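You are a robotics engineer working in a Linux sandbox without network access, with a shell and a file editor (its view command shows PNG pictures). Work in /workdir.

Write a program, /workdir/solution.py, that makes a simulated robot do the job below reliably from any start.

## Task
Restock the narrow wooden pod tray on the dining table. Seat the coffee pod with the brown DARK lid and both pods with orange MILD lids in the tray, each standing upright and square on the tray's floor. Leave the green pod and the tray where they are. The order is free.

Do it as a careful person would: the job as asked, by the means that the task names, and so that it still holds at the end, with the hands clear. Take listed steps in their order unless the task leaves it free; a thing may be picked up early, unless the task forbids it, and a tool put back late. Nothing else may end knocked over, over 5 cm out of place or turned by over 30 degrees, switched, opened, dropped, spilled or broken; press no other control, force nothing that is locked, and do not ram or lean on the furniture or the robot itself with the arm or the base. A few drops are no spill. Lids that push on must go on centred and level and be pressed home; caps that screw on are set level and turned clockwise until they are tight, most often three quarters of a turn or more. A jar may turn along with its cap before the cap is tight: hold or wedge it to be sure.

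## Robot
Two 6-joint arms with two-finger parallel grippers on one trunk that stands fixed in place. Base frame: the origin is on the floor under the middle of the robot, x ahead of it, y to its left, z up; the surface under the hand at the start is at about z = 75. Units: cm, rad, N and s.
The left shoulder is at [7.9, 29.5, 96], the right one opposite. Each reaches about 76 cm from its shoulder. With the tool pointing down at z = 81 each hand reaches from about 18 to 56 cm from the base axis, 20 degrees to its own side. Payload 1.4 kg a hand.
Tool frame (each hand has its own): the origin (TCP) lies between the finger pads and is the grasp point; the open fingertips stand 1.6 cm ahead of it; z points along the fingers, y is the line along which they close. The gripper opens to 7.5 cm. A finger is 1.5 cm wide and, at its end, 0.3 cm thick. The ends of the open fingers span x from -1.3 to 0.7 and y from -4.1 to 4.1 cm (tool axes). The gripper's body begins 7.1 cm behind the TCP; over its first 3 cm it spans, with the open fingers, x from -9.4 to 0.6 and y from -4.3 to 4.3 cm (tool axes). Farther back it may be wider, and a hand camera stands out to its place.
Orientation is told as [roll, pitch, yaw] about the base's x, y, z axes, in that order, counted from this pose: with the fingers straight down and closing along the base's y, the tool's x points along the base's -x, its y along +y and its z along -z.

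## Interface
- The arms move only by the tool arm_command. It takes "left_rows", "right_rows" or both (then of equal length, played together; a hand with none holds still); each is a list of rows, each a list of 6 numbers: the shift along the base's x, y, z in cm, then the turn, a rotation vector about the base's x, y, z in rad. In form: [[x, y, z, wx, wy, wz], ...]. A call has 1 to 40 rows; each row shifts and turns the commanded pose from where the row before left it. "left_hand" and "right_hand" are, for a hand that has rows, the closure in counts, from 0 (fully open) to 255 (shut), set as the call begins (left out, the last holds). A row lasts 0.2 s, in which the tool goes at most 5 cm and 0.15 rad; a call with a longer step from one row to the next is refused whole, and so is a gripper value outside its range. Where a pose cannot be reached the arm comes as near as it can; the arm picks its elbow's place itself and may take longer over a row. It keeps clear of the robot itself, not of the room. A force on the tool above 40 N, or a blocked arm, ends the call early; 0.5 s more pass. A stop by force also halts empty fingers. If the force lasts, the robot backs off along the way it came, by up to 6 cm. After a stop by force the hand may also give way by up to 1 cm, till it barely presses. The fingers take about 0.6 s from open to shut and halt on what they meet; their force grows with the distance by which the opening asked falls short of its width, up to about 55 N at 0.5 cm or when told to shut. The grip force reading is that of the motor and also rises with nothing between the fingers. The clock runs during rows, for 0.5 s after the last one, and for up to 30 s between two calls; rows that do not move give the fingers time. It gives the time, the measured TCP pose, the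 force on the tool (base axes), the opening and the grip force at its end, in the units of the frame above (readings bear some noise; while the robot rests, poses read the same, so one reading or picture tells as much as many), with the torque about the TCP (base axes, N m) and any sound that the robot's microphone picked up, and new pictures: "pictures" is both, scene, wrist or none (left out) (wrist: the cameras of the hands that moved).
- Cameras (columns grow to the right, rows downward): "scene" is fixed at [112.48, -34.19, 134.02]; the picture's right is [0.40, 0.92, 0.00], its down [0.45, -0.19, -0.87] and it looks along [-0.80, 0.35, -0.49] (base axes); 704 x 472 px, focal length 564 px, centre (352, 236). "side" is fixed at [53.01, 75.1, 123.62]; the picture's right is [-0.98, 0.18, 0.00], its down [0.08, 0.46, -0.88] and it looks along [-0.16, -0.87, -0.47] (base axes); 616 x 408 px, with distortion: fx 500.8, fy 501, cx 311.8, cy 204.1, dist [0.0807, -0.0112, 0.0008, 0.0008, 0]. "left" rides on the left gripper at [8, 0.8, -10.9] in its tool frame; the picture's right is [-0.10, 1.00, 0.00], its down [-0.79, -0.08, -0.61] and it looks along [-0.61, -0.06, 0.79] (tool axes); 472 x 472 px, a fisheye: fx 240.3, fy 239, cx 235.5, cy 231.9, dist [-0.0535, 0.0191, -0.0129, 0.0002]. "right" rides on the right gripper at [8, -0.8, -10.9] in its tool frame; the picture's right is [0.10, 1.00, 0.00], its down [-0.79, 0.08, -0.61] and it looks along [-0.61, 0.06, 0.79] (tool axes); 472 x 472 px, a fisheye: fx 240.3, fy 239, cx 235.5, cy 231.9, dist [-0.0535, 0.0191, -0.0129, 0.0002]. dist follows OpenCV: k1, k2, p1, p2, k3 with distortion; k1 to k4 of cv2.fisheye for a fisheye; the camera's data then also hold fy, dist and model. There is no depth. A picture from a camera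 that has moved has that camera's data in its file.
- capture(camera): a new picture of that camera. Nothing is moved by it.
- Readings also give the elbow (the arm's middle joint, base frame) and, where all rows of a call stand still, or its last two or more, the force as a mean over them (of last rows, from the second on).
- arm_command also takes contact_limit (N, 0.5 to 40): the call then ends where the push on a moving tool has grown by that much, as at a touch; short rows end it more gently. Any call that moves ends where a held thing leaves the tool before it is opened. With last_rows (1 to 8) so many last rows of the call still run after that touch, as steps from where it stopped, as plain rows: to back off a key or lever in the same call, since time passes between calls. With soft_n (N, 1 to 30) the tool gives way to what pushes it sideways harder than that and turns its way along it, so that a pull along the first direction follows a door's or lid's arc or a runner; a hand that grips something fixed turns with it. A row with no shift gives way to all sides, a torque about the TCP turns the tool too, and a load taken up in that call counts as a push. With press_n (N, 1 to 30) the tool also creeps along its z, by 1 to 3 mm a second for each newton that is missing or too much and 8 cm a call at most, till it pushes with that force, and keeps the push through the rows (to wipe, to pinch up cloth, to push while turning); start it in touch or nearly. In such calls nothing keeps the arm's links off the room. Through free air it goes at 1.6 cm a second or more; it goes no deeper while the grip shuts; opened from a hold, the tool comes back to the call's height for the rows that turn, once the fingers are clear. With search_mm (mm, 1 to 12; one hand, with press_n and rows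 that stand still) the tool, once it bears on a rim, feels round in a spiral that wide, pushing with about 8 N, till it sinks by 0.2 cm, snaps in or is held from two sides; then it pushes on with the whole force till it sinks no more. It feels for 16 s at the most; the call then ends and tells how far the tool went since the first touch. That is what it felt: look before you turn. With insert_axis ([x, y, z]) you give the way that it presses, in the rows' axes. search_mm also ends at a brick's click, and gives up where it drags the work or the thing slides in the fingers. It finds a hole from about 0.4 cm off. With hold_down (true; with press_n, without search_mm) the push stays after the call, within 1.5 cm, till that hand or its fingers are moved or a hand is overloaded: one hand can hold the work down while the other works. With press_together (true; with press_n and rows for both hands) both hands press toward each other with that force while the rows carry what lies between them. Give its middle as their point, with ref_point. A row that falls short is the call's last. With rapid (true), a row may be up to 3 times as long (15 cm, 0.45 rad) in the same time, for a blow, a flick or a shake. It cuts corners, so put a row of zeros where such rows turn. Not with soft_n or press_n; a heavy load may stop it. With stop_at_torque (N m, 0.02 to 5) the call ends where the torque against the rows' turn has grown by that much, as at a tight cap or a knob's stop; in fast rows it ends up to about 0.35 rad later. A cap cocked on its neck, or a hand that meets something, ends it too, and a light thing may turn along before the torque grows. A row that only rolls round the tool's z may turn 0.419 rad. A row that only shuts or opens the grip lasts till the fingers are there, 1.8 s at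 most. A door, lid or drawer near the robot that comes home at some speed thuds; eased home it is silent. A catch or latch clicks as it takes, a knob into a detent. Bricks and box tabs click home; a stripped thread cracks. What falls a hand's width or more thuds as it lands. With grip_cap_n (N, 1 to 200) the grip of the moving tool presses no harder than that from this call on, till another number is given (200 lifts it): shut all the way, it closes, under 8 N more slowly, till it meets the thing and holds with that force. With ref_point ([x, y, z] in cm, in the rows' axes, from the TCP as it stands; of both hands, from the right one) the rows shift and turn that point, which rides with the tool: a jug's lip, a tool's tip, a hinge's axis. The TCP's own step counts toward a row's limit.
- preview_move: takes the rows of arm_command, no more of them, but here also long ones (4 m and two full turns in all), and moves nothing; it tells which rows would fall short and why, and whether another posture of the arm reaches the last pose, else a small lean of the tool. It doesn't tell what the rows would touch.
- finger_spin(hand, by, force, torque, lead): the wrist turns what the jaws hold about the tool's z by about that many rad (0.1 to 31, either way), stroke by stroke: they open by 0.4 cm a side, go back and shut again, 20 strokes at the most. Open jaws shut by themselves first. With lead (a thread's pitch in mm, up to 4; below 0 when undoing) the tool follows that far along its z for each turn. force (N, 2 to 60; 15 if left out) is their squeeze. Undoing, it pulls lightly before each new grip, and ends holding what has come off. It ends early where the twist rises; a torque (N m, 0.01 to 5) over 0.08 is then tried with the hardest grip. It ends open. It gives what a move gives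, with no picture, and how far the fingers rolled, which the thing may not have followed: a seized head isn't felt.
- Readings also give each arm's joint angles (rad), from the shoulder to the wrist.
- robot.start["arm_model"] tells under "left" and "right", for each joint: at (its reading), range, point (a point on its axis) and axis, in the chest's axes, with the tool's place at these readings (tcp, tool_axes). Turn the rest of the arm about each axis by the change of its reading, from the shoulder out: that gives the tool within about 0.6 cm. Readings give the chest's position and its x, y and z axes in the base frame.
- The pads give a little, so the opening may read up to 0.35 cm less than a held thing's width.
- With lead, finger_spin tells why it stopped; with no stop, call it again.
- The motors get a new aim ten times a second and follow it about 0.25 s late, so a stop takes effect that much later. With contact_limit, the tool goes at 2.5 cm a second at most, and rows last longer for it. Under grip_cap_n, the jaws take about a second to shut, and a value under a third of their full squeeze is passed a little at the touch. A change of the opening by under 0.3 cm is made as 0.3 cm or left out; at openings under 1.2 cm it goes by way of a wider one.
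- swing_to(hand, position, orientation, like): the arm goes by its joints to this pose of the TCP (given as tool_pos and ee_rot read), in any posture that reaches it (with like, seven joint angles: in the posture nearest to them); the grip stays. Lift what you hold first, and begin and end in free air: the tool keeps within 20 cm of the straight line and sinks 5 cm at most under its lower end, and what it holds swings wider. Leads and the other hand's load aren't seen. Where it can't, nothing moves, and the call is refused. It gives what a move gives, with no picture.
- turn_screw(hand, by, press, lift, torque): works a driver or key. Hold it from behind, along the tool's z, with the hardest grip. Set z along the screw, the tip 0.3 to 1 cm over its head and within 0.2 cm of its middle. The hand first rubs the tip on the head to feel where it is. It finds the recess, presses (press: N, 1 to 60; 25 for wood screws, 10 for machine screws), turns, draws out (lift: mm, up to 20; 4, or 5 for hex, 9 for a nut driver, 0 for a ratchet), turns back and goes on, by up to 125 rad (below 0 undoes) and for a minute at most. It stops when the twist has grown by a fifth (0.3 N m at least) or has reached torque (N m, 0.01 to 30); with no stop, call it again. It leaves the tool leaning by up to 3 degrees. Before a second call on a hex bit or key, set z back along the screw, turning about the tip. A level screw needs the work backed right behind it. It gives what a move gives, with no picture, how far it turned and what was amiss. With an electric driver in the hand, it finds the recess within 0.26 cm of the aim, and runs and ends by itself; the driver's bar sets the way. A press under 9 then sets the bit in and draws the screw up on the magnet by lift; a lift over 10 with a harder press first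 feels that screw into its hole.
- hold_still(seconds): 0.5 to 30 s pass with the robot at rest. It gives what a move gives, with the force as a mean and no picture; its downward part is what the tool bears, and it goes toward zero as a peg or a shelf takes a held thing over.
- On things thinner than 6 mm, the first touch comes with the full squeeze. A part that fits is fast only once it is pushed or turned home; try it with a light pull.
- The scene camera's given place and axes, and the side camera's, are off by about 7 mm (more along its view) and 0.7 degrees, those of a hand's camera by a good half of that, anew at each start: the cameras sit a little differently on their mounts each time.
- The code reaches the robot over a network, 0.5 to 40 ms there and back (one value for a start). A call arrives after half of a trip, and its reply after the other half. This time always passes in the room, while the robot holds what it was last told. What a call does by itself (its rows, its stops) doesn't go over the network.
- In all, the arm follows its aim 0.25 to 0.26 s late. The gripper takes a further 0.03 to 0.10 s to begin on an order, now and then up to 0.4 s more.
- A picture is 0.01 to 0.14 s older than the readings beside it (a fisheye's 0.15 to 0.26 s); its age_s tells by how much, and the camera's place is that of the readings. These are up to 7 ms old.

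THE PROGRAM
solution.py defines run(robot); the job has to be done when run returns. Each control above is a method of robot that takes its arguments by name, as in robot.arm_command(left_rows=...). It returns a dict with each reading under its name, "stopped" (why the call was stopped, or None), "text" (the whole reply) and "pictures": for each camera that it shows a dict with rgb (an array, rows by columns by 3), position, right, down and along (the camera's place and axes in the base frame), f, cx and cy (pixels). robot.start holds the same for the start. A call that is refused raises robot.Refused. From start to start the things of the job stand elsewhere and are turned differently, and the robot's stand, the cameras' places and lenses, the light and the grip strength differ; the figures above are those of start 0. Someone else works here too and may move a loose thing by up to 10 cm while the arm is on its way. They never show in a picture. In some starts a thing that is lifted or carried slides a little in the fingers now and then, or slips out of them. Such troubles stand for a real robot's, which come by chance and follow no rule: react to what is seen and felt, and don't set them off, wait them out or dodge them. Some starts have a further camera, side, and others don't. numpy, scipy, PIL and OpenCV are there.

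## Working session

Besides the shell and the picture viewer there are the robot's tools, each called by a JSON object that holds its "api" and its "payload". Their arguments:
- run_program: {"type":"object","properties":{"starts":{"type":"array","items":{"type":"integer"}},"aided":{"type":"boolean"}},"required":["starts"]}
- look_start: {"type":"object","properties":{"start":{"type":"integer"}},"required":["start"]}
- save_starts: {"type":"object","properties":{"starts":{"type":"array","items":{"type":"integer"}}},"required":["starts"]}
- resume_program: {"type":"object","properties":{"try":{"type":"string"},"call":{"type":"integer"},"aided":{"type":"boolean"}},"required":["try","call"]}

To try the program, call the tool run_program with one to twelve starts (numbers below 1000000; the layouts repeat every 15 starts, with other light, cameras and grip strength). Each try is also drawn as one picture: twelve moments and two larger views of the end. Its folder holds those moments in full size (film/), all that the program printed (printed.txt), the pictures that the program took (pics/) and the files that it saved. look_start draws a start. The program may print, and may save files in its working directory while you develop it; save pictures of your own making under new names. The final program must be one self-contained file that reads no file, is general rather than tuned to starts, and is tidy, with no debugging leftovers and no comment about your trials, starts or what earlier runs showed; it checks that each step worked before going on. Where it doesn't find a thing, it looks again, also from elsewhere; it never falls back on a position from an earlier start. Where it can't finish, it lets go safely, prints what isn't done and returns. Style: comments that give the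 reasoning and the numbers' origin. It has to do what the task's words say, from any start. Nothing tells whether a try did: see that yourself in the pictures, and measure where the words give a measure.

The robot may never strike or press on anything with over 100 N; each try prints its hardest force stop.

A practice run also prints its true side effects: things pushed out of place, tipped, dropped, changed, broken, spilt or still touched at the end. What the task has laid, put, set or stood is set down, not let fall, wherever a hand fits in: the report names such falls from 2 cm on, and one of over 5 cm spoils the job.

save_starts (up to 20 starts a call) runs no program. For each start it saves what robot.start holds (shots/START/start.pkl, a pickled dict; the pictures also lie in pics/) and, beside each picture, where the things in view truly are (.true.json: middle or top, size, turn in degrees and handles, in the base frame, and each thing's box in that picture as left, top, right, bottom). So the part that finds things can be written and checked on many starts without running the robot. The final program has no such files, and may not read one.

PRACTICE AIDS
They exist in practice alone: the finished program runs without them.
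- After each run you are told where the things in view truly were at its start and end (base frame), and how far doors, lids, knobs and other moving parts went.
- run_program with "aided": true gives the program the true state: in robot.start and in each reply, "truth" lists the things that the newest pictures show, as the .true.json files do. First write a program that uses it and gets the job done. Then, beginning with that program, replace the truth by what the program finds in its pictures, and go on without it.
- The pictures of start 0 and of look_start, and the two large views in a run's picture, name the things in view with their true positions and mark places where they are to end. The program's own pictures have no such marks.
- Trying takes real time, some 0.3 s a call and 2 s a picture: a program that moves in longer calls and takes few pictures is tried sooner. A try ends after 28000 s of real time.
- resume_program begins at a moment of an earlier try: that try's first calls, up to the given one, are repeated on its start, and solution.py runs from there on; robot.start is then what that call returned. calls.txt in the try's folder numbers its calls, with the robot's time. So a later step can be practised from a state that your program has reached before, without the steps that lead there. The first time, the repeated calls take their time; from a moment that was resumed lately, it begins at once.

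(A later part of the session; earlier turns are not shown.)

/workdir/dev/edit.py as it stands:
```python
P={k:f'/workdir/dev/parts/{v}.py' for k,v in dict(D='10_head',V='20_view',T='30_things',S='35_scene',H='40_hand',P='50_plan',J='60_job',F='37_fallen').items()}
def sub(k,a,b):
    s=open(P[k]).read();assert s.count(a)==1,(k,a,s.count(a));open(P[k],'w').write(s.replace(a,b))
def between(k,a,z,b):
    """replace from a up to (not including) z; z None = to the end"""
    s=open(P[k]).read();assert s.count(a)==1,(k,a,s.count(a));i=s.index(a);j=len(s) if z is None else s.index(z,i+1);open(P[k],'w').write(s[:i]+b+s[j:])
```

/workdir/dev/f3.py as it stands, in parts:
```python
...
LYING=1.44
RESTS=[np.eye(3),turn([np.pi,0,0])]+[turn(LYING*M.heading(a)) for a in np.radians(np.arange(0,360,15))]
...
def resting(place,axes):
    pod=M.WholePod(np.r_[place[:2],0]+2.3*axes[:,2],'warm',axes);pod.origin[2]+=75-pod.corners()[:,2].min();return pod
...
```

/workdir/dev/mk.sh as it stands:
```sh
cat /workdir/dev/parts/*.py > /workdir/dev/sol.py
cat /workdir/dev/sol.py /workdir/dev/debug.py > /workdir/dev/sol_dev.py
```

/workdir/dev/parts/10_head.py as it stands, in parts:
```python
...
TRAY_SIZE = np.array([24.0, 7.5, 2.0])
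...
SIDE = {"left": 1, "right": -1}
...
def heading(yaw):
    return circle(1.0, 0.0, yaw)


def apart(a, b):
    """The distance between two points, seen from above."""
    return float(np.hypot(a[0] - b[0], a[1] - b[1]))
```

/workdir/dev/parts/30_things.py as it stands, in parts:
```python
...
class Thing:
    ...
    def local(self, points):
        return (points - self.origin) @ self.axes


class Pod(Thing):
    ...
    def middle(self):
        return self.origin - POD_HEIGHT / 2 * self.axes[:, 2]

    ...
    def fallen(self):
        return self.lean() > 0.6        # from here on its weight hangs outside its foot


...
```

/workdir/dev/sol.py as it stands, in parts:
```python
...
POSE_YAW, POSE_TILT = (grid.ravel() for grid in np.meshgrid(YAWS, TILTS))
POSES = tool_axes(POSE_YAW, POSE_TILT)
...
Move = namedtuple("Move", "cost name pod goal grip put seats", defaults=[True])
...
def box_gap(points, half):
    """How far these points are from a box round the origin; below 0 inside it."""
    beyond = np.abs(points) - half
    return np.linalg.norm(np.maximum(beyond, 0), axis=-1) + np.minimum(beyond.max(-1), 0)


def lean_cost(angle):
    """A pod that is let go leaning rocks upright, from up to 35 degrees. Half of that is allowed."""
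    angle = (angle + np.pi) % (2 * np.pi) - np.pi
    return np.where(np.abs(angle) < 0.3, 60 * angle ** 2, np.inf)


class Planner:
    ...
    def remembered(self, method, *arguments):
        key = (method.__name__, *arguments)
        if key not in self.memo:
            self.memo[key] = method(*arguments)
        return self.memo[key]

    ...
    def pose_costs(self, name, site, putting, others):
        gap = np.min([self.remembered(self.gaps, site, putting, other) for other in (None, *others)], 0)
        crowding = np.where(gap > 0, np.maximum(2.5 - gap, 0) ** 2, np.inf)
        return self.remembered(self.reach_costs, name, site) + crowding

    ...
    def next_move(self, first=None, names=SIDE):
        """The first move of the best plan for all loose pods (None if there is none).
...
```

```bash
cd /workdir && cat dev/parts/50_plan.py
```

```text
# --------------------------------------------------------------- the planning

# The tool's poses that are tried for each grip and set-down. A far place is only
# reached with the fingers leaning outward; past these tilts the hand meets the table.
YAWS, TILTS = np.radians(np.arange(-150, 151, 7.5)), np.radians(np.arange(-40, 56, 5))
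POSE_YAW, POSE_TILT = (grid.ravel() for grid in np.meshgrid(YAWS, TILTS))
POSES = tool_axes(POSE_YAW, POSE_TILT)
SLOTS = np.linspace(-7.8, 7.8, 11)      # along the tray; the last leaves 1.6 cm to its end
SPACING = 5.6                           # the least between two pods' middles: 1 cm of air
LEANS = (0.0, LYING, -LYING)            # a pod can be set down upright, or lying either way
HOVER = 10.0                            # a grip begins this far above its place

# grip and put are (yaw, tilt); seats tells whether the goal is in the tray.
Move = namedtuple("Move", "cost name pod goal grip put seats", defaults=[True])


def joint_margin(name, position, axes):
    """How far the arm is from its limits at these poses, in rad or in tenths of the cm of stretch.

    The lengths and ranges are those of robot.start["arm_model"]: a swing about the
    vertical, shoulder, elbow and wrist in one plane, then a lean and a roll.
    """
    wrist = position - 16.63 * axes[..., 2] - 4.4 * axes[..., 0] - [6, 30 * SIDE[name], 96]
    swing = np.arctan2(wrist[..., 1], wrist[..., 0])
    rest = turn(-swing[..., None] * UP) @ axes @ TOOL_DOWN
    pitch, roll = np.arctan2(rest[..., 0, 2], rest[..., 2, 2]), np.arctan2(rest[..., 1, 0], rest[..., 1, 1])
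    lean = np.arcsin(np.clip(rest[..., 1, 2], -1, 1))
    out = np.hypot(wrist[..., 0], wrist[..., 1]) - 2 + 7.4 * np.sin(pitch)
    up = wrist[..., 2] + 7.4 * np.cos(pitch)
    span, upper, fore = np.hypot(out, up), 26.4, 25.22
    shoulder = (np.pi / 2 - np.arctan2(up, out)
                - np.arccos(np.clip((upper ** 2 + span ** 2 - fore ** 2) / (2 * upper * span), -1, 1)))
    elbow = np.pi + 0.24 - np.arccos(np.clip((upper ** 2 + fore ** 2 - span ** 2) / (2 * upper * fore), -1, 1))
    return np.min([(upper + fore - span) / 10, shoulder + 1.53, 3.05 - elbow,
                   1.53 - abs(pitch + np.pi - shoulder - elbow), 1.53 - abs(lean), 2.05 - abs(roll)], 0)


def hand_balls(width):
    """The hand at this opening as balls (x, y, z, radius) in the tool's frame."""
    balls = []
    for z in np.arange(1.6, -7.2, -0.87):       # the fingers widen and thicken toward the body
        back = np.interp(-z, [-1.6, 1, 3, 5, 5.7], [-1.1, -2.3, -3.8, -6, -8.5])
        thick = np.interp(-z, [-1.6, 5.7], [0.35, 2.3])
        balls += [(x, s * (width / 2 + y), z, 0) for x in np.linspace(back, 0.7, int(2 + (0.7 - back) / 1.3))
                  for s in (1, -1) for y in (0, thick)]
    balls += [(x, y, z, 0) for x in (-9.4, -4.4, 0.6) for y in (-4.3, -2, 0, 2, 4.3) for z in (-7.1, -10.1)]
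    balls += [(x, 0, -11.7, 1) for x in (0, 2, 4, 6)] + [(8.7, 0, -11.8, 2.3)]      # the camera on its arm
    return np.array(balls + [(-4.4, 0, -12, 3), (-8.5, 0, -16.6, 4)])               # the motor, the wrist


def box_gap(points, half):
    """How far these points are from a box round the origin; below 0 inside it."""
    beyond = np.abs(points) - half
    return np.linalg.norm(np.maximum(beyond, 0), axis=-1) + np.minimum(beyond.max(-1), 0)


def lean_cost(angle):
    """A pod that is let go leaning rocks upright, from up to 35 degrees. Half of that is allowed."""
    angle = (angle + np.pi) % (2 * np.pi) - np.pi
    return np.where(np.abs(angle) < 0.3, 60 * angle ** 2, np.inf)


class Planner:
    """Chooses the order of the pods, their places, the hands and the tool's poses.

    The costs are rough weights: about 1 for a gap of 1.5 cm to something, or for
    a pose 2 cm from the end of the arm's reach.
    """

    def __init__(self, scene, spots):
        self.scene, self.spots, self.memo = scene, spots, {}
        self.balls = {False: hand_balls(OPEN_WIDTH), True: hand_balls(RELEASE_WIDTH)}
        self.held = {}      # pod: (hand's name, the tilt at which it is upright)

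    def remembered(self, method, *arguments):
        key = (method.__name__, *arguments)
        if key not in self.memo:
            self.memo[key] = method(*arguments)
        return self.memo[key]

    def reach_costs(self, name, site):
        """For each pose at this pod: how awkward it is for the arm."""
        position = grip_place(site, POSES)
        margin = np.minimum(joint_margin(name, position, POSES),
                            joint_margin(name, position + HOVER * UP, POSES) + 0.1)
        outward = np.arctan2(site.origin[1] - 30 * SIDE[name], site.origin[0] - 6)
        cost = 15 * np.maximum(0.25 - margin, 0) + 0.6 * (POSE_YAW - outward) ** 2 + 3 * (POSE_TILT - 0.2) ** 2
        return np.where(margin > 0.04, cost, np.inf)

    def gaps(self, site, putting, other):
        """For each pose at this pod: the hand's gap to another pod, or (None) to all else."""
        usable = np.isfinite(np.minimum(*(self.remembered(self.reach_costs, name, site) for name in SIDE)))
        balls = self.balls[putting]
        points = grip_place(site, POSES[usable])[:, None] + np.einsum("nij,kj->nki", POSES[usable], balls[:, :3])
        slack = np.where(balls[:, 2] < -8, 1.0, 0.0)     # far from the fingers, errors of tilt count
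        if other is not None:
            local = other.local(points) + POD_HEIGHT / 2 * UP
            gap = box_gap(np.stack([np.hypot(local[..., 0], local[..., 1]), local[..., 2]], -1),
                          [POD_RADIUS, POD_HEIGHT / 2]) - slack
        else:
            # Heights are known better than places, so a third of the gap will do above the table.
            table = 3 * (points[..., 2] - balls[:, 3] - TABLE_Z - 0.1 - 0.6 * slack) + balls[:, 3]
            beam = box_gap(points - [5, 0, 81.5], [10.5, 44, 4]) - 0.5     # the robot's own
            gap = np.minimum(table, beam)
            tray = self.scene.tray
            if tray is not None:
                wall = box_gap(tray.local(points) - TRAY_SIZE[2] / 2 * UP, TRAY_SIZE / 2) - slack
                fingertips = putting & (balls[:, 2] > -3)       # GRIP keeps these above the wall
                gap = np.minimum(gap, np.where(fingertips, np.inf, wall + 0.5 * (not putting)))
        gaps = np.zeros(len(POSES))
        gaps[usable] = (gap - balls[:, 3]).min(-1)
        return gaps

    def pose_costs(self, name, site, putting, others):
        gap = np.min([self.remembered(self.gaps, site, putting, other) for other in (None, *others)], 0)
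        crowding = np.where(gap > 0, np.maximum(2.5 - gap, 0) ** 2, np.inf)
        return self.remembered(self.reach_costs, name, site) + crowding

    def grips(self, name, pod, others, lean):
        """For each tilt at the set-down: the cost and pose of the best grip that ends with this lean."""
        if pod in self.held:
            holder, upright_at = self.held[pod]
            cost = lean_cost(upright_at - TILTS - lean) + (0 if holder == name else np.inf)
            return cost, np.zeros(len(TILTS), int)
        axis = pod.axes[:, 2]
        upright_at = POSE_TILT + np.arctan2(heading(POSE_YAW) @ axis, axis[2])
        askew = np.arcsin(np.clip(POSES[:, :, 1] @ axis, -1, 1))
        cost = self.pose_costs(name, pod, False, others) + lean_cost(askew)
        cost = cost[:, None] + lean_cost(upright_at[:, None] - TILTS - lean)
        return cost.min(0), cost.argmin(0)

    def puts(self, name, goal, others):
        """For each tilt: the cost of the best set-down at this goal, and its yaw."""
        cost = self.pose_costs(name, goal, True, others).reshape(len(TILTS), -1)
        cost = cost + sum(0.5 * max(7.2 - apart(goal.origin, other.middle()), 0) ** 2 for other in others)
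        return cost.min(1), YAWS[cost.argmin(1)]

    def choices(self, name, pod, goal, others, lean):
        def near(site):     # no part of the hand is farther than 20 cm from the TCP
            return frozenset(other for other in others if apart(other.origin, site.origin) < 20)

        return (*self.remembered(self.grips, name, pod, near(pod), lean),
                *self.remembered(self.puts, name, goal, near(goal)))

    def direct(self, pod, goal, others, names=SIDE, lean=0.0):
        """The best move that takes this pod to the goal in one grip."""
        moves = []
        for name in names:
            grip_cost, grip_pose, put_cost, put_yaw = self.choices(name, pod, goal, others, lean)
            k = np.argmin(grip_cost + put_cost)
            moves.append(Move(grip_cost[k] + put_cost[k] + 0.01 * apart(pod.origin, goal.origin), name, pod, goal,
                              (POSE_YAW[grip_pose[k]], POSE_TILT[grip_pose[k]]), (put_yaw[k], TILTS[k])))
        return min(moves, key=lambda move: move.cost)

    def relayed(self, pod, goal, others, names=SIDE):
        """A stand-in for two moves, with a halt on the table between them."""
        grip = min(self.choices(name, pod, goal, others, lean)[0].min()
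                   for name in names for lean in (LEANS if pod.fallen() else LEANS[:1]))
        put = min(self.choices(name, pod, goal, others, 0.0)[2].min() for name in SIDE)
        return Move(15 + grip + put, None, pod, goal, None, None)

    def halt(self, pod, goal, others, names):
        """The best move to a free spot on the table, with a view to the move from there to the goal.

        One grip turns a pod by a quarter turn at most, and far from the robot only
        one way. So a fallen pod may have to be laid down again first.
        """
        best, tray = (np.inf, None), self.scene.tray
        for spot in map(np.array, sorted(self.spots)):
            if (any(apart(spot, other.middle()) < 9 for other in others)
                    or box_gap(tray.local(spot)[:2], TRAY_SIZE[:2] / 2) < 6):
                continue
            for lean in LEANS:
                # Whichever way a pod is to lie, the hand goes where it would for one on its lid.
                move = self.direct(pod, resting(spot, RESTS[lean != 0]), others, names, lean)
                cost = move.cost + 20 * abs(lean)
                if cost < best[0]:
                    laid = resting(spot, turn(lean * heading(move.put[0] + np.pi / 2)))
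                    cost += min(self.direct(laid, goal, others).cost, 50)
                    best = min(best, (cost, move._replace(seats=False)), key=lambda pair: pair[0])
        return best[1]

    def next_move(self, first=None, names=SIDE):
        """The first move of the best plan for all loose pods (None if there is none).

        first and names hold it to one pod and one hand.
        """
        scene = self.scene
        loose = [pod for pod in scene.loose() if pod is not first] + ([first] if first is not None else [])
        staying = [pod for pod in scene.pods if pod not in loose]
        if scene.tray is None or not loose:
            return None
        slots = [Pod(scene.tray.world(np.array([x, 0, TRAY_FLOOR + POD_HEIGHT])), "warm") for x in SLOTS]
        best = (np.inf, None, None)
        for order in itertools.permutations(loose):
            if first not in (None, order[0]):
                continue
            for goals in itertools.permutations(slots, len(order)):
                around = [[*staying, *order[n + 1:], *goals[:n]] for n in range(len(order))]
                if any(apart(goal.origin, other.middle()) < SPACING
                       for goal, others in zip(goals, around) for other in others):
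                    continue
                moves = [min((way(pod, goal, others, names if pod is order[0] else SIDE)
                              for way in (self.direct, self.relayed)), key=lambda move: move.cost)
                         for pod, goal, others in zip(order, goals, around)]
                # A later pod that is out of reach must not hold up the others.
                cost = moves[0].cost + sum(min(move.cost, 100) for move in moves[1:])
                if cost < best[0]:
                    best = (cost, moves[0], around[0])
        _, move, others = best
        return move if move is None or move.name is not None else self.halt(move.pod, move.goal, others, names)
```

```bash
cd /workdir && cat dev/parts/60_job.py
```

```text
# -------------------------------------------------------------------- the job

# Further places for a hand's camera (x, y, z, yaw, tilt; mirrored on the right).
LOOKOUTS = ((42.0, 14.0, 98.0, -0.5, 0.1), (34.0, 22.0, 98.0, 0.0, -0.1), (48.0, 36.0, 98.0, -0.9, 0.1))
# A descent halts at these heights, and goes to each only if it is no farther off
# sideways than this. Fingertips pass a rim, and a foot the tray's wall, at about
# 2 cm, with 1.4 and 1.3 cm to spare; the way down takes up the error as well.
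LEVELS = ((9.0, np.inf), (6.0, 2.0), (3.2, 1.5), (1.4, 0.9), (0.0, 0.7))


def descend(hand, pose, way_left, sideways, deeper):
    """Steer the hand down to a place, by way_left(): the shift still to go, as seen now.

    It may end off by so much sideways, and by so much too deep.
    """
    lag = np.zeros(3)
    for halts in range(14):
        way = way_left()
        height, off = -way[2], np.hypot(way[0], way[1])
        # Friction makes the last millimetres a matter of luck, so don't insist for ever.
        ease = 0.05 * max(halts - 6, 0)
        if -deeper - ease < height < 0.35 + ease and off < sideways + ease:
            return
        # Go down about half of the height at a time: a stretched arm may overshoot by 2 cm.
        level = min([z for z, allowed in LEVELS if off < allowed and z > 0.45 * height - 1.2], default=LEVELS[0][0])
        aim = hand.position + way + level * UP
        hand.go(aim, *pose, 0.5 + level / 4)
        # Below the lids, more lag than friction gives means that the hand bears on something.
        lag = lag + aim - hand.position if level < POD_HEIGHT else np.zeros(3)
        if lag[2] < -3.2 or np.hypot(lag[0], lag[1]) > 1.8:
            hand.shift(-lag, 1.0)
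            raise Setback(f"the {hand.name} hand met something on its way down")
    raise Setback(f"the {hand.name} hand did not settle at its place")


def touch_down(hand, way_left):
    """Lower the held pod till it stands, then take the push off, lest the hand sink as it opens."""
    push = 0.0
    while push < 3.2:
        before = hand.position[2]
        hand.shift(-0.45 * UP, 0.25)
        sunk = before - hand.position[2]
        push += 0.45 - sunk
        # A hand that stalls may only be taking up friction, so the view has to agree.
        # On the tray's wall, the pod would be 1.5 cm too high.
        way = way_left()
        if way[2] > 2.0:
            break
        if sunk < 0.2 and -way[2] < (0.45 if push < 1.5 else 1.0):
            hand.shift(max(push, 0.1) * UP, 0.5)
            return way
    hand.shift(max(push, 0.1) * UP, 0.5)
    raise Setback("the pod did not come to stand")


class Job:
    def __init__(self, robot):
        self.robot = robot
        self.hands = {name: Hand(robot, name) for name in SIDE}
        self.scene = Scene(None, [])
        self.spots = set()      # where a pod can halt
        self.upset = False      # a pod may have fallen over
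        self.setbacks = 0       # in a row

    def wanted(self):
        """How many pods of each colour there are, other than in a hand."""
        return {**WANTED, "warm": WANTED["warm"] - sum(hand.load is not None for hand in self.hands.values())}

    def survey(self):
        """Map the table anew. Where something is missing, clear the view and look from elsewhere."""
        def fixed_views():
            return [View(self.robot.capture(camera=name)["pictures"][name])
                    for name in ("scene", "side") if name in self.robot.start["pictures"]]

        def rounds():
            hands = list(self.hands.values())
            yield fixed_views() + [hand.view() for hand in hands]
            moved = [hand for hand in hands if not hand.parked]
            for hand in moved:
                hand.park()
            if moved:
                yield fixed_views() + [hand.view() for hand in moved]
            for hand in hands:
                for lookout in LOOKOUTS:
                    hand.visit(*lookout)
                    # A parked arm may have stood in a fixed camera's way.
                    yield [hand.view()] + (fixed_views() if lookout is LOOKOUTS[0] else [])
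                hand.park()

        scenes, count = [], self.wanted()["warm"]
        thorough = self.upset or self.setbacks > 1
        for done, views in enumerate(rounds()):
            scenes += [look(view) for view in views]
            self.spots |= bare_spots(views)
            self.scene = merge(scenes, self.wanted())
            # The green pod only has to be avoided, so it is not sought for long.
            if (not thorough and self.scene.tray is not None and len(self.scene.coloured("warm")) == count
                    and (self.scene.coloured("green") or done >= 3)):
                return
        # A fixed camera counts once: with its picture that shows the most.
        best = {tuple(scene.view.origin): scene for scene in sorted(scenes, key=lambda scene: -scene.view.hidden.sum())}
        self.scene = with_fallen(self.scene, list(best.values()), count)
        self.upset = any(pod.fallen() for pod in self.scene.pods)

    def refresh(self, view):
        """Bring the map up to date from one close view, and give what that view shows."""
        seen = look(view, self.scene)
        for thing in self.scene.pods + ([self.scene.tray] if self.scene.tray is not None else []):
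            thing.weight = 2.0      # less than any clear sighting, more than a far or grazing one
        self.scene = merge([seen, self.scene], self.wanted())
        return seen

    def approach(self, move):
        """Bring the hand over the pod. Gives the move, the view and the pod as they prove from there."""
        hand = self.hands[move.name]
        for other in self.hands.values():
            if other is not hand:
                other.park()
        hand.rise()
        for _ in range(3):
            hand.go(grip_place(move.pod, tool_axes(*move.grip)) + HOVER * UP, *move.grip, 4.0)
            view = hand.view()
            pod = self.refresh(view).nearest(move.pod, 4.5)
            mapped = pod and self.scene.nearest(pod, 3.0)
            if mapped not in self.scene.loose():
                raise Setback("the pod is not where it was")
            earlier, move = move, Planner(self.scene, self.spots).next_move(mapped, [hand.name])
            if move is None:
                raise Setback("seen from close by, the pod cannot be taken this way")
            if np.abs(np.subtract(move.grip, earlier.grip)).max() < 0.3:
                return move, view, pod
        raise Setback("the looks at the pod do not agree")

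    def pick(self, move):
        move, view, pod = self.approach(move)
        hand = self.hands[move.name]
        pod = WholePod(pod.origin, "warm", pod.axes, pod.doubt)
        tracker = Tracker(view, pod, (pod.doubt > 0) * [0.4, 0.4, 0.02, 0.01, 0.01, 0.03], view.fingers)

        def way_left():
            before, view = pod.origin, hand.view()
            tracker.update(view, view.fingers)
            # Without its lid in sight, a good part of a pod's outline is too faint to find.
            if pod.support() < (0.35 if pod.fallen() else 0.5) or apart(pod.origin, before) > 2.0:
                raise Setback("the pod has moved")
            position, axes = view.corrected(hand.position, hand.axes)
            return grip_place(pod, axes) - position

        descend(hand, move.grip, way_left, sideways=0.35, deeper=0.3)
        hand.fix, hand.taken_at = tracker.view.fix, (hand.position, *move.grip)
        # The fingers centre the pod between them.
        position, axes = tracker.view.corrected(hand.position, hand.axes)
        load = Pod((pod.origin - position) @ axes * [1, 0, 1], "warm", axes.T @ pod.axes)
        self.scene.pods.remove(move.pod)
        hand.set_opening(0.0)
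        if not hand.grips_pod():
            self.upset = True
            raise Setback("the grip missed the pod")
        hand.load = load

    def plan_put(self, hand, view):
        """The move that sets down the held pod."""
        pod, planner = hand.carried(view), Planner(self.scene, self.spots)
        axis = pod.axes[:, 2]
        planner.held[pod] = (hand.name, hand.tilt + np.arctan2(axis @ heading(hand.yaw), axis[2]))
        move = planner.next_move(pod, [hand.name])
        if move is None:
            raise Setback("there is no place in reach for the held pod")
        return move

    def carry(self, hand):
        """Bring the held pod near its place. Gives the move, and what the hand sees there.

        The tray may have been moved and the pod may have slid, so the place is
        chosen again after each look, till a look bears the last choice out.
        """
        view = hand.view()
        hand.held_pod(view)
        move = self.plan_put(hand, view)
        for misses in range(4):
            # A hand that leans far looks past the place under it, so it stands back to look.
            back = 14 * max(move.put[1] - 0.35, 0) + 3 * misses
            stand = grip_place(move.goal, tool_axes(*move.put)) - back * heading(move.put[0])
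            hand.go(np.r_[stand[:2], hand.clear_z()], *move.put, 2.5)
            view = hand.view()
            view.hide(hand.held_pod(view).corners(0.4))
            seen = self.refresh(view)
            earlier, move = move, self.plan_put(hand, view)
            if (apart(move.goal.origin, earlier.goal.origin) < 3.5 and (seen.tray is not None or not move.seats)
                    and np.abs(np.subtract(move.put, earlier.put)).max() < 0.3):
                return move, seen
        self.survey()
        raise Setback("the place for the pod is not in sight")

    def put(self, hand):
        move, seen = self.carry(hand)
        tray = seen.tray

        def unknown(view):
            for other in self.scene.pods:
                view.hide(other.corners(0.5))
            return view.hidden

        if move.seats:
            # The place is kept in the tray's own frame, on its middle line.
            slot = np.array([(move.goal.origin - self.scene.tray.origin) @ tray.axes[:, 0], 0, TRAY_FLOOR])
            tray.doubt[:2] = 1.0
            tracker = Tracker(seen.view, tray, (0.15, 0.15, 0, 0, 0, 0.01), unknown(seen.view))

        def way_left():
            view = hand.view()
            view.fix = view.expected = tracker.view.fix if move.seats else seen.view.fix
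            view.hide(hand.held_pod(view).corners(0.4))
            if move.seats:
                tracker.update(view, unknown(view))
                if tray.in_sight.sum() > 10 and tray.support() < 0.55:
                    raise Setback("the tray has moved")
            pod = hand.carried(view)
            way = tray.world(slot) - pod.foot() if move.seats else grip_place(move.goal, hand.axes) - hand.position
            return np.r_[way[:2], move.goal.bottom() - pod.bottom()]

        # Sideways corrections end just above the floor, where they drag nothing.
        descend(hand, move.put, lambda: way_left() + 0.6 * UP, sideways=0.45, deeper=0.9)
        way = touch_down(hand, way_left)
        if np.hypot(way[0], way[1]) > 1.1:      # the foot has 1.35 cm to the wall
            raise Setback("the pod came down off its place")
        self.upset |= move.goal.fallen()
        hand.release()

    def put_back(self, hand):
        """Set the held pod down where and as it was taken."""
        position, *pose = hand.taken_at
        hand.go(np.r_[position[:2], hand.clear_z()], *pose, 2.5)
        descend(hand, pose, lambda: position - hand.position, sideways=0.8, deeper=0.5)
        hand.release()

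    def clear_hands(self):
        """Empty hands open, and all go up into free air."""
        for hand in self.hands.values():
            if hand.load is not None and not hand.grips_pod():
                hand.load, self.upset = None, True
            if hand.load is None and hand.width < RELEASE_WIDTH - 0.3:
                hand.release()
            hand.rise()
            if hand.load is None and hand.width < OPEN_WIDTH - 0.3:
                hand.set_opening(OPEN_WIDTH)

    def step(self, giving_up):
        """Do what is next. Gives False when there is nothing more that can be done."""
        self.clear_hands()
        for hand in self.hands.values():
            if hand.load is not None:
                # After three tries, a new grip is likelier to help than a fourth.
                (self.put_back if giving_up or self.setbacks > 2 else self.put)(hand)
                return True
        self.survey()
        move = None if giving_up else Planner(self.scene, self.spots).next_move()
        if move is not None:
            self.pick(move)
            return True
        # The last word is with a look from clear hands.
        busy = [hand for hand in self.hands.values() if not hand.parked]
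        for hand in busy:
            hand.park()
        return bool(busy)

    def run(self):
        for hand in self.hands.values():
            hand.park()
        # The job takes eight steps if all goes well.
        for count in range(40):
            try:
                if not self.step(giving_up=count >= 34):
                    break
                self.setbacks = 0
            except (Setback, self.robot.Refused) as setback:
                print("Setback:", setback)
                self.setbacks += 1
        seated = len(self.scene.seated())
        print("Done: all three pods stand in the tray." if seated == WANTED["warm"] else
              f"Not done: {seated} of the three pods were seen standing in the tray.")


def run(robot):
    Job(robot).run()
```

```bash
cd /workdir && cat dev/f4.py; echo ------; cat dev/fallen.py; echo ------; cat dev/debug.py; echo -----; cat dev/x_drop.py; echo ----; cat dev/x_drop2.py; echo ----; cat dev/summ.py; cat dev/t.sh; ls runs
```

```text
from f3 import *
from fallen import M
np.set_printoptions(precision=1,suppress=True)
for run,V,pts in sets():
    S=[M.look(v) for v in V];W=M.merge(S,M.WANTED);t=time.time();o=M.with_fallen(W,S,3);spots=M.bare_spots(V)
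    print(run[-11:],len(V),'true',[q[:2] for q in pts],f'{time.time()-t:.0f}s',len(spots),'spots, min x',min(s[0] for s in spots),'seated',len(o.seated()))
    for p in o.coloured('warm'):
        t=time.time();m=M.Planner(o,spots).next_move(p) if p in o.loose() else None
        print('    ',p.middle(),p.axes[:,2],m and (m.name,round(m.cost,1),m.seats,m.goal.middle(),m.goal.fallen(),np.degrees([*m.grip,*m.put])),f'{time.time()-t:.0f}s')
------
import sys,glob,json,os,time;sys.path.insert(0,'/workdir/dev')
import numpy as np,cv2
from replay import module,draw,sheet
from scipy.spatial.transform import Rotation
M=module('/workdir/dev/sol.py')
def pic(f):
    p=json.load(open(f[:-4]+'.json'));p['rgb']=np.ascontiguousarray(cv2.imread(f)[:,:,::-1]);return p
class R: pass
def hands(run):
    """hands from the first pictures (tool down) of a run"""
    H={}
    for n,s in (('left',1),('right',-1)):
        h=M.Hand.__new__(M.Hand);h.name=n;h.fix=None;h.load=None;h.width=7.5
        h.camera_origin=np.array([8,.8*s,-10.9]);a=np.array([[-.1*s,1,0],[-.79,-.08*s,-.61],[-.61,-.06*s,.79]]).T;u,_,v=np.linalg.svd(a);h.camera_axes=u@v
        h.nom=(h.camera_origin,h.camera_axes);p=pic(sorted(glob.glob(f'{run}/pics/*_{n}.png'))[0]);pose(h,p);h.calibrate(p);H[n]=h
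    return H
def pose(h,p):
    h.axes=np.array([p[k] for k in('right','down','along')]).T@h.nom[1].T;h.position=np.array(p['position'])-h.axes@h.nom[0]
def view(f,H):
    p=pic(f);c=f[:-4].split('_')[-1]
    if c in H: pose(H[c],p);return M.View(p,H[c])
    return M.View(p)
------


# ---- development log
import pickle as _pickle, traceback as _tb
class _Recorder:
    def __init__(s,robot):
        s._r=robot;s.start=robot.start;s.Refused=robot.Refused;s.log=[('start',{},s._strip(robot.start))]
    def _strip(s,r): return {k:({c:{a:b for a,b in v[c].items() if a!='rgb'} for c in v} if k=='pictures' else v) for k,v in r.items()}
    def __getattr__(s,n):
        def call(**kw):
            try: r=getattr(s._r,n)(**kw)
            except s.Refused as e:
                s.log.append((n,kw,{'refused':str(e)}));raise
            s.log.append((n,kw,s._strip(r)));return r
        return call
_run=run
def run(robot):
    rec=_Recorder(robot)
    try: _run(rec)
    finally: _pickle.dump(rec.log,open('log.pkl','wb'))
-----

def run(robot):
    job=Job(robot)
    for h in job.hands.values(): h.park()
    for height,lean in HEIGHTS:
        job.back_off();job.survey()
        pods=[p for p in job.scene.loose() if p.lean()<.1]
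        if not pods: break
        pod=min(pods,key=lambda p:abs(p.origin[0]-50))
        move=Planner(job.scene).next_move(pod)
        if move is None or not move.seats: break
        try: job.pick(move)
        except Setback as e: print(e);continue
        hand=job.hands[move.name]
        def truth(): return [t for t in robot.capture(camera='scene')['truth']+robot.capture(camera='side')['truth'] if 'coffee' in t['name']]
        t0=min(truth(),key=lambda t:apart(t['centre'],hand.position))
        hand.shift((height+1.0)*UP,2.0);hand.go(hand.position,hand.yaw,hand.tilt+lean,1.0);hand.settle()
        T=truth();t1=min(T,key=lambda t:apart(t['centre'],hand.position))
        r=robot.arm_command(**{hand.name+'_rows':[[0.]*6]*5,hand.name+'_hand':0});hand.read(r);hand.load=None
        robot.hold_still(seconds=3)
        new=[t for t in truth() if all(t['centre']!=o['centre'] for o in T)]
        print('from',round(t1['foot_top_z'][0]-75,1),'tilt',t1['tilt'],[l for l in r['text'].split('\n') if 'heard' in l],[(np.round(np.subtract(t['centre'],t0['centre']),1).tolist(),t['tilt']) for t in new[:1]])
----

def run(robot):
    rng=np.random.default_rng(int(abs(robot.start['left_tool_pos'][0])*1000))
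    job=Job(robot)
    for h in job.hands.values(): h.park()
    job.survey();todo=list(job.scene.loose());start=job.scene
    for pod in todo:
        try:
            job.scene=Scene(start.tray,list(start.pods))
            move=Planner(job.scene).next_move(pod)
            job.pick(move);hand=job.hands[move.name]
            hand.shift(rng.uniform(4.5,6.5)*UP,2.0);hand.go(hand.position,hand.yaw+rng.uniform(-.8,.8),hand.tilt+rng.uniform(-.3,.3),1.0);hand.settle()
            hand.load=None;hand.set_opening(7.5)
        except Setback as e: print(e)
        job.back_off()
    for h in job.hands.values(): h.park()
    T={}
    for c in ('scene','side'):
        if c in robot.start['pictures']:
            for t in robot.capture(camera=c)['truth']:
                if 'coffee' in t['name'] and t['tilt']>20: T[tuple(t['centre'])]=t['tilt']
    print(T)
    for c in T:
        for off in (0,5,10):
            a=rng.uniform(0,6.28);site=Pod([c[0]+off*np.cos(a),c[1]+off*np.sin(a),79.6],'warm')
            costs={n:Planner(job.scene).reach_costs(n,site) for n in SIDE};n=min(costs,key=lambda n:costs[n].min());k=costs[n].argmin()
            if not np.isfinite(costs[n][k]): continue
            for m,h in job.hands.items():
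                if m!=n: h.park()
            h=job.hands[n];h.go(site.origin+HOVER*UP,POSE_YAW[k],POSE_TILT[k],4.);h.view()
    for h in job.hands.values(): h.park()
----
import pickle, json, glob, numpy as np, cv2
ims=[]
for s in range(20):
    d=pickle.load(open(f'shots/{s}/start.pkl','rb'))
    th={}
    for f in glob.glob(f'shots/{s}/pics/*.true.json'):
        for t in json.load(open(f))['things']:
            key=(t['name'],tuple(t.get('centre',t.get('top'))))
            th[key]=t
    print(s,list(d['pictures']),d['left_tool_pos'],d['right_tool_pos'],d['chest position'], d['pictures']['scene']['position'],d['pictures']['scene']['f'],d['pictures']['scene']['rgb'].shape)
    for k,t in sorted(th.items()): print('    ',k,t['size'],t['yaw'])
    im=d['pictures']['scene']['rgb'][:,:,::-1].copy()
    im=cv2.resize(im,(528,354),interpolation=cv2.INTER_AREA)
    cv2.putText(im,str(s),(5,25),0,0.9,(0,255,255),2)
    ims.append(im)
cv2.imwrite('dev/m0.png',np.vstack([np.hstack(ims[i:i+3]) for i in range(0,9,3)]))
cv2.imwrite('dev/m1.png',np.vstack([np.hstack(ims[i:i+3]) for i in range(9,18,3)]))
OMP_NUM_THREADS=1 python3 /workdir/dev/replay.py "$@" | sed 's/np.float64//g;s/array//g;s/(\[/[/g;s/\])/]/g;s/  */ /g;s/\[ /[/g' | cut -c1-170
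002_start0
003_start1
003_start10
003_start11
003_start12
003_start2
003_start3
003_start4
003_start5
003_start6
003_start7
003_start8
003_start9
004_start3
004_start7
005_start22
005_start25
006_start19
006_start23
006_start25
006_start28
007_start30
007_start31
007_start32
007_start33
007_start35
007_start36
007_start37
007_start39
007_start40
007_start41
007_start42
007_start44
008_start44
009_start44
010_start30
010_start44
011_start45
011_start47
011_start49
011_start51
011_start52
011_start54
```

```bash
cd /workdir && python3 - <<'EOF'
import sys; sys.path.insert(0,'dev')
from edit import *
sub(P,'''LEANS = (0.0, LYING, -LYING)            # a pod can be set down upright, or lying either way
''','''HOLDS = np.radians(np.arange(-180, 180, 2.5))   # ways to hold a pod: the tilt at which it is then upright
''')
between(P,'def lean_cost(angle):','class Planner:','''def lean_cost(angle, parts=1):
    """The cost of a lean, or of one of its equal parts.

    A pod that is let go leaning rocks upright from up to 35 degrees. Half of that is allowed.
    """
    angle = parts * ((angle + np.pi) % (2 * np.pi) - np.pi)
    return np.where(np.abs(angle) < 0.3, 60 * angle ** 2 / parts, np.inf)


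def hold_of(pod, yaw, tilt):
    """The tool's tilt at which this pod is upright, if it is gripped with this yaw and tilt."""
    axis = pod.axes[:, 2]
    return tilt + np.arctan2(heading(yaw) @ axis, axis[2])


''')
between(P,'    def pose_costs(self','    def next_move(self','''    def best_poses(self, name, site, putting, others):
        """For each of the HOLDS: the cost of the best pose at this pod, and which it is."""
        if site in self.held:
            return lean_cost(self.held[site] - HOLDS, 2), np.zeros(len(HOLDS), int)
        gap = np.min([self.remembered(self.gaps, site, putting, other) for other in (None, *others)], 0)
        askew = np.arcsin(np.clip(POSES[:, :, 1] @ site.axes[:, 2], -1, 1))
        cost = (self.remembered(self.reach_costs, name, site) + lean_cost(askew)
                + np.where(gap > 0, np.maximum(2.5 - gap, 0) ** 2, np.inf))
        if putting:
            cost += sum(0.5 * max(7.2 - apart(site.origin, other.middle()), 0) ** 2 for other in others)
        cost = cost[:, None] + lean_cost(hold_of(site, POSE_YAW, POSE_TILT)[:, None] - HOLDS, 2)
        return cost.min(0), cost.argmin(0)

    def choices(self, name, site, putting, others):
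        # No part of the hand is farther than 20 cm from the TCP.
        near = frozenset(other for other in others if apart(other.origin, site.origin) < 20)
        return self.remembered(self.best_poses, name, site, putting, near)

    def direct(self, pod, goal, others, names=SIDE):
        """The best move that takes this pod to the goal in one grip."""
        moves = []
        for name in names:
            grip_cost, grips = self.choices(name, pod, False, others)
            put_cost, puts = self.choices(name, goal, True, others)
            k = np.argmin(grip_cost + put_cost)
            moves.append(Move(grip_cost[k] + put_cost[k] + 0.01 * apart(pod.origin, goal.origin), name, pod, goal,
                              *((POSE_YAW[pose], POSE_TILT[pose]) for pose in (grips[k], puts[k]))))
        return min(moves, key=lambda move: move.cost)

    def relayed(self, pod, goal, others, names=SIDE):
        """A stand-in for two moves, with a halt on the table between them."""
        grip = min(self.choices(name, pod, False, others)[0].min() for name in names)
        put = min(self.choices(name, goal, True, others)[0].min() for name in SIDE)
        return Move(15 + grip + put, None, pod, goal, None, None)

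    def halt(self, pod, goal, others, names):
        """The best move to a free spot on the table, with a view to the move from there to the goal.

        One grip turns a pod by a quarter turn at most, and only if the wrist can swing
        that way. So a fallen pod may first have to be laid down in another direction.
        """
        best, tray = (np.inf, None), self.scene.tray
        spots = [spot for spot in map(np.array, sorted(self.spots))
                 if all(apart(spot, other.middle()) > 9 for other in others)
                 and box_gap(tray.local(spot)[:2], TRAY_SIZE[:2] / 2) > 6]
        for axes, spot in itertools.product([RESTS[0], *RESTS[2::2]], spots):
            laid = resting(spot, axes)
            cost = 30 * laid.fallen()       # dearer than any fair way to stand it up
            if cost < best[0]:
                move = self.direct(pod, laid, others, names)
                cost += move.cost
            if cost < best[0]:
                cost += min(self.direct(laid, goal, others).cost, 30)
            if cost < best[0]:
                best = (cost, move._replace(seats=False))
        return best[1]

''')
sub(P,'''        self.held = {}      # pod: (hand's name, the tilt at which it is upright)''','''        self.held = {}      # a pod that is in the hand: its hold''')
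sub(J,'''        axis = pod.axes[:, 2]
        planner.held[pod] = (hand.name, hand.tilt + np.arctan2(axis @ heading(hand.yaw), axis[2]))
''','''        planner.held[pod] = hold_of(pod, hand.yaw, hand.tilt)
''')
EOF
sh dev/mk.sh; cd dev; cat f3.py; OMP_NUM_THREADS=1 timeout 560 python3 f4.py
```

```text
from fallen import *
from fallen import M
from replay import load
UP,circle,unit,turn,ramp=M.UP,M.circle,M.unit,M.turn,M.ramp
LYING=1.44
RESTS=[np.eye(3),turn([np.pi,0,0])]+[turn(LYING*M.heading(a)) for a in np.radians(np.arange(0,360,15))]
K=float(os.environ.get('K',.012));WA=float(os.environ.get('WA',.5));WL=float(os.environ.get('WL',.5));CH=float(os.environ.get('CH',.25))
def grain(view):
    c=view.colour;light=np.log(c.mean(-1)+.1);tint=(c[...,0]-c[...,2])/(c[...,0]+.1)
    gy,gx=np.gradient(np.dstack([light,tint]),axis=(0,1))
    xx,yy,xy=(gx*gx).sum(-1),(gy*gy).sum(-1),(gx*gy).sum(-1)
    s=(1-cv2.dilate(view.hidden,np.ones((5,5))))/(xx+yy+K**2)
    return np.dstack([(xx-yy)*s,2*xy*s]).astype(np.float32)
def across(view,px,n):
    g=view.sample(view.grain,px);return g[...,0]*(n[...,0]**2-n[...,1]**2)+g[...,1]*2*n[...,0]*n[...,1]
def resting(place,axes):
    pod=M.WholePod(np.r_[place[:2],0]+2.3*axes[:,2],'warm',axes);pod.origin[2]+=75-pod.corners()[:,2].min();return pod
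def match(view,pod,reach):
    steps=np.arange(-reach,reach+.1,.2);sh=np.stack(np.meshgrid(steps,steps,0.),-1).reshape(-1,3)
    mid=pod.middle();slide=(view.project(mid+sh)-view.project(mid))[:,None]
    pts,px,nn,plain=M.outline_pixels(view,pod)
    w=np.linalg.norm(np.gradient(px,axis=0),axis=1).clip(0,.4*view.scale(mid));w/=w.sum()
    score=across(view,px+slide,nn)@w
    eye=pod.local(view.eye());fa=np.arctan2(eye[1],eye[0]);side=np.hypot(*unit(eye)[:2])
    a,z=np.meshgrid(fa+np.array([-.7,-.25,.25,.7]),np.linspace(-1,-3.8,5))
    p=view.project(pod.world(circle(1.95,0,a.ravel())+z.reshape(-1,1)*UP));d=unit(view.project(pod.origin)-view.project(pod.foot()))
    score-=side*(WA*np.maximum(across(view,p+slide,d),0).mean(1)+(1-view.sample(view.maps['table'],p+slide)).mean(1)*0+np.maximum(view.sample(view.maps['warm'],p+slide),view.sample(view.hidden,p+slide,1.)*0).mean(1))
    if pod.shows_lid(eye):
        p=view.project(pod.world(circle(1.7,0,np.linspace(0,2*np.pi,12,endpoint=False))))
        score+=WL*(view.sample(view.maps['warm'],p+slide).mean(1)-.5)
    score-=.04*np.linalg.norm(sh,axis=1)
    k=score.argmax();return score[k],sh[k]
def into(scene,tray,p):
    if scene.tray is None or tray is None or not tray.matches(scene.tray): return p,np.eye(3)
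    R=turn(scene.tray.turned_from(tray)*UP);return scene.tray.origin+(p-tray.origin)@R.T,R
def sees(view,p):
    return view.tells(p)*(view.sample(cv2.dilate(view.hidden,np.ones((15,15))),view.project(p),1.)<.1)*np.maximum(view.scale(p)-3,0)
def search(world,scenes,N=20):
    spots=M.table_grid(.7,77.1).reshape(-1,3);shape=M.table_grid(.7,0).shape[:2];n=circle(1,0,np.linspace(0,2*np.pi,24,endpoint=False))[:,:2]
    tot=np.zeros(len(spots))
    for s in scenes:
        v=s.view
        for p in s.pods:
            if p.colour=='green' or p in s.seated(): v.hide(p.corners(.2))
        v.grain=grain(v);P,_=into(s,world.tray,spots);px=v.project(P);sc=v.scale(P)
        ring=np.max([across(v,px[:,None]+r*sc[:,None,None]*n,n) for r in np.arange(1.8,3.1,.2)],0).mean(1)
        w=sees(v,P);ring=cv2.dilate(ring.reshape(shape),np.ones((3,3))).ravel()
        if w.any(): tot+=w*(ring-np.median(ring[w>0]))
    places=[p.middle() for p in world.loose()]
    for _ in range(N):
        k=tot.argmax();places.append(spots[k]);tot[np.linalg.norm(spots-spots[k],axis=1)<2.5]=-99
    out=[]
    for rank,c in enumerate(places):
        ev=np.zeros(len(RESTS));sh=np.zeros((len(RESTS),3));W=0;det=[]
        for s in scenes:
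            P,R=into(s,world.tray,c);w=sees(s.view,P[None])[0]
            if w<=0: continue
            r=[match(s.view,resting(P,R@A),2.) for A in RESTS];sc=np.array([x[0] for x in r]);det.append((w+3,sc))
            ev+=w*(sc-CH);sh+=w*np.array([x[1] for x in r])@R;W+=w
        if W==0: continue
        k=ev.argmax();far=[j for j in range(len(RESTS)) if RESTS[j][:,2]@RESTS[k][:,2]<.8]
        out.append((ev[k]/np.sqrt(W+4),rank,resting(c+sh[k]/W,RESTS[k]),k,ev[far].max()/np.sqrt(W+4),[(round(w),round(s[k],2)) for w,s in det]))
    out.sort(key=lambda o:-o[0]);keep=[]
    for o in out:
        if all(M.apart(o[2].middle(),q[2].middle())>4.5 for q in keep): keep.append(o)
    return keep
def sets():
    for run,pts in (('runs/010_start30',[(49.9,-14.1),(45.5,19.3),(71.4,27.1)]),('runs/010_start44',[(50.4,-28.7),(43.9,15.8),(61.6,19.3)]),('runs/007_start44',[])):
        H=hands(run);F=sorted(glob.glob(run+'/pics/*.png'))[-25:];
        while 'scene' not in F[0]: F=F[1:]
        F=[f for f in F if 'left' in f or 'right' in f]+[next(f for f in F if c in f) for c in('scene','side')]
        yield run,[view(f,H) for f in F],pts
    for run in sorted(glob.glob('/workdir/runs/011_*')):
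        L=load(run,False);H=hands(run)
        last=max(i for i,(n,k,r) in enumerate(L) if k.get('camera')=='scene')
        T={tuple(t['centre']):t['tilt'] for n,k,r in L[last:] for t in r.get('truth',[]) if 'coffee' in t['name'] and t['tilt']>20 and t['centre'][2]>70}
        yield run,[view(r['pictures'][k['camera']]['file'],H) for n,k,r in L[last:] if k.get('camera') in('scene','side')],list(T)
if __name__=='__main__':
    for run,V,pts in sets():
        S=[M.look(v) for v in V];W=M.merge(S,M.WANTED);t=time.time();o=search(W,S)
        print(run[-11:],len(V),'loose',[p.origin[:2].round().tolist() for p in W.loose()],'true',[q[:2] for q in pts],f'{time.time()-t:.0f}s')
        for a,r,p,k,b,det in o[:5]:
            d=[M.apart(p.middle(),q) for q in pts]+[99]
            print('   ','T%d %.1f'%(np.argmin(d),min(d)) if min(d)<3.5 else 'x     ',f'{a:.2f} ({b:.2f}) rank {r} pose {k}',p.middle()[:2].round(1),*[f'{w}:{s:.2f}' for w,s in det])Traceback (most recent call last):
  File "<stdin>", line 3, in <module>
  File "/workdir/dev/edit.py", line 3, in sub
    s=open(P[k]).read();assert s.count(a)==1,(k,a,s.count(a));open(P[k],'w').write(s.replace(a,b))
           ~^^^
TypeError: unhashable type: 'dict'
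Traceback (most recent call last):
  File "/workdir/dev/f4.py", line 4, in <module>
    for run,V,pts in sets():
                     ~~~~^^
  File "/workdir/dev/f3.py", line 69, in sets
    H=hands(run);F=sorted(glob.glob(run+'/pics/*.png'))[-25:];
  File "/workdir/dev/fallen.py", line 15, in hands
    h.nom=(h.camera_origin,h.camera_axes);p=pic(sorted(glob.glob(f'{run}/pics/*_{n}.png'))[0]);pose(h,p);h.calibrate(p);H[n]=h
                                                ~~~~~~~~~~~~~~~~~~~~~~~~~~~~~~~~~~~~~~~~~~^^^
IndexError: list index out of range
```

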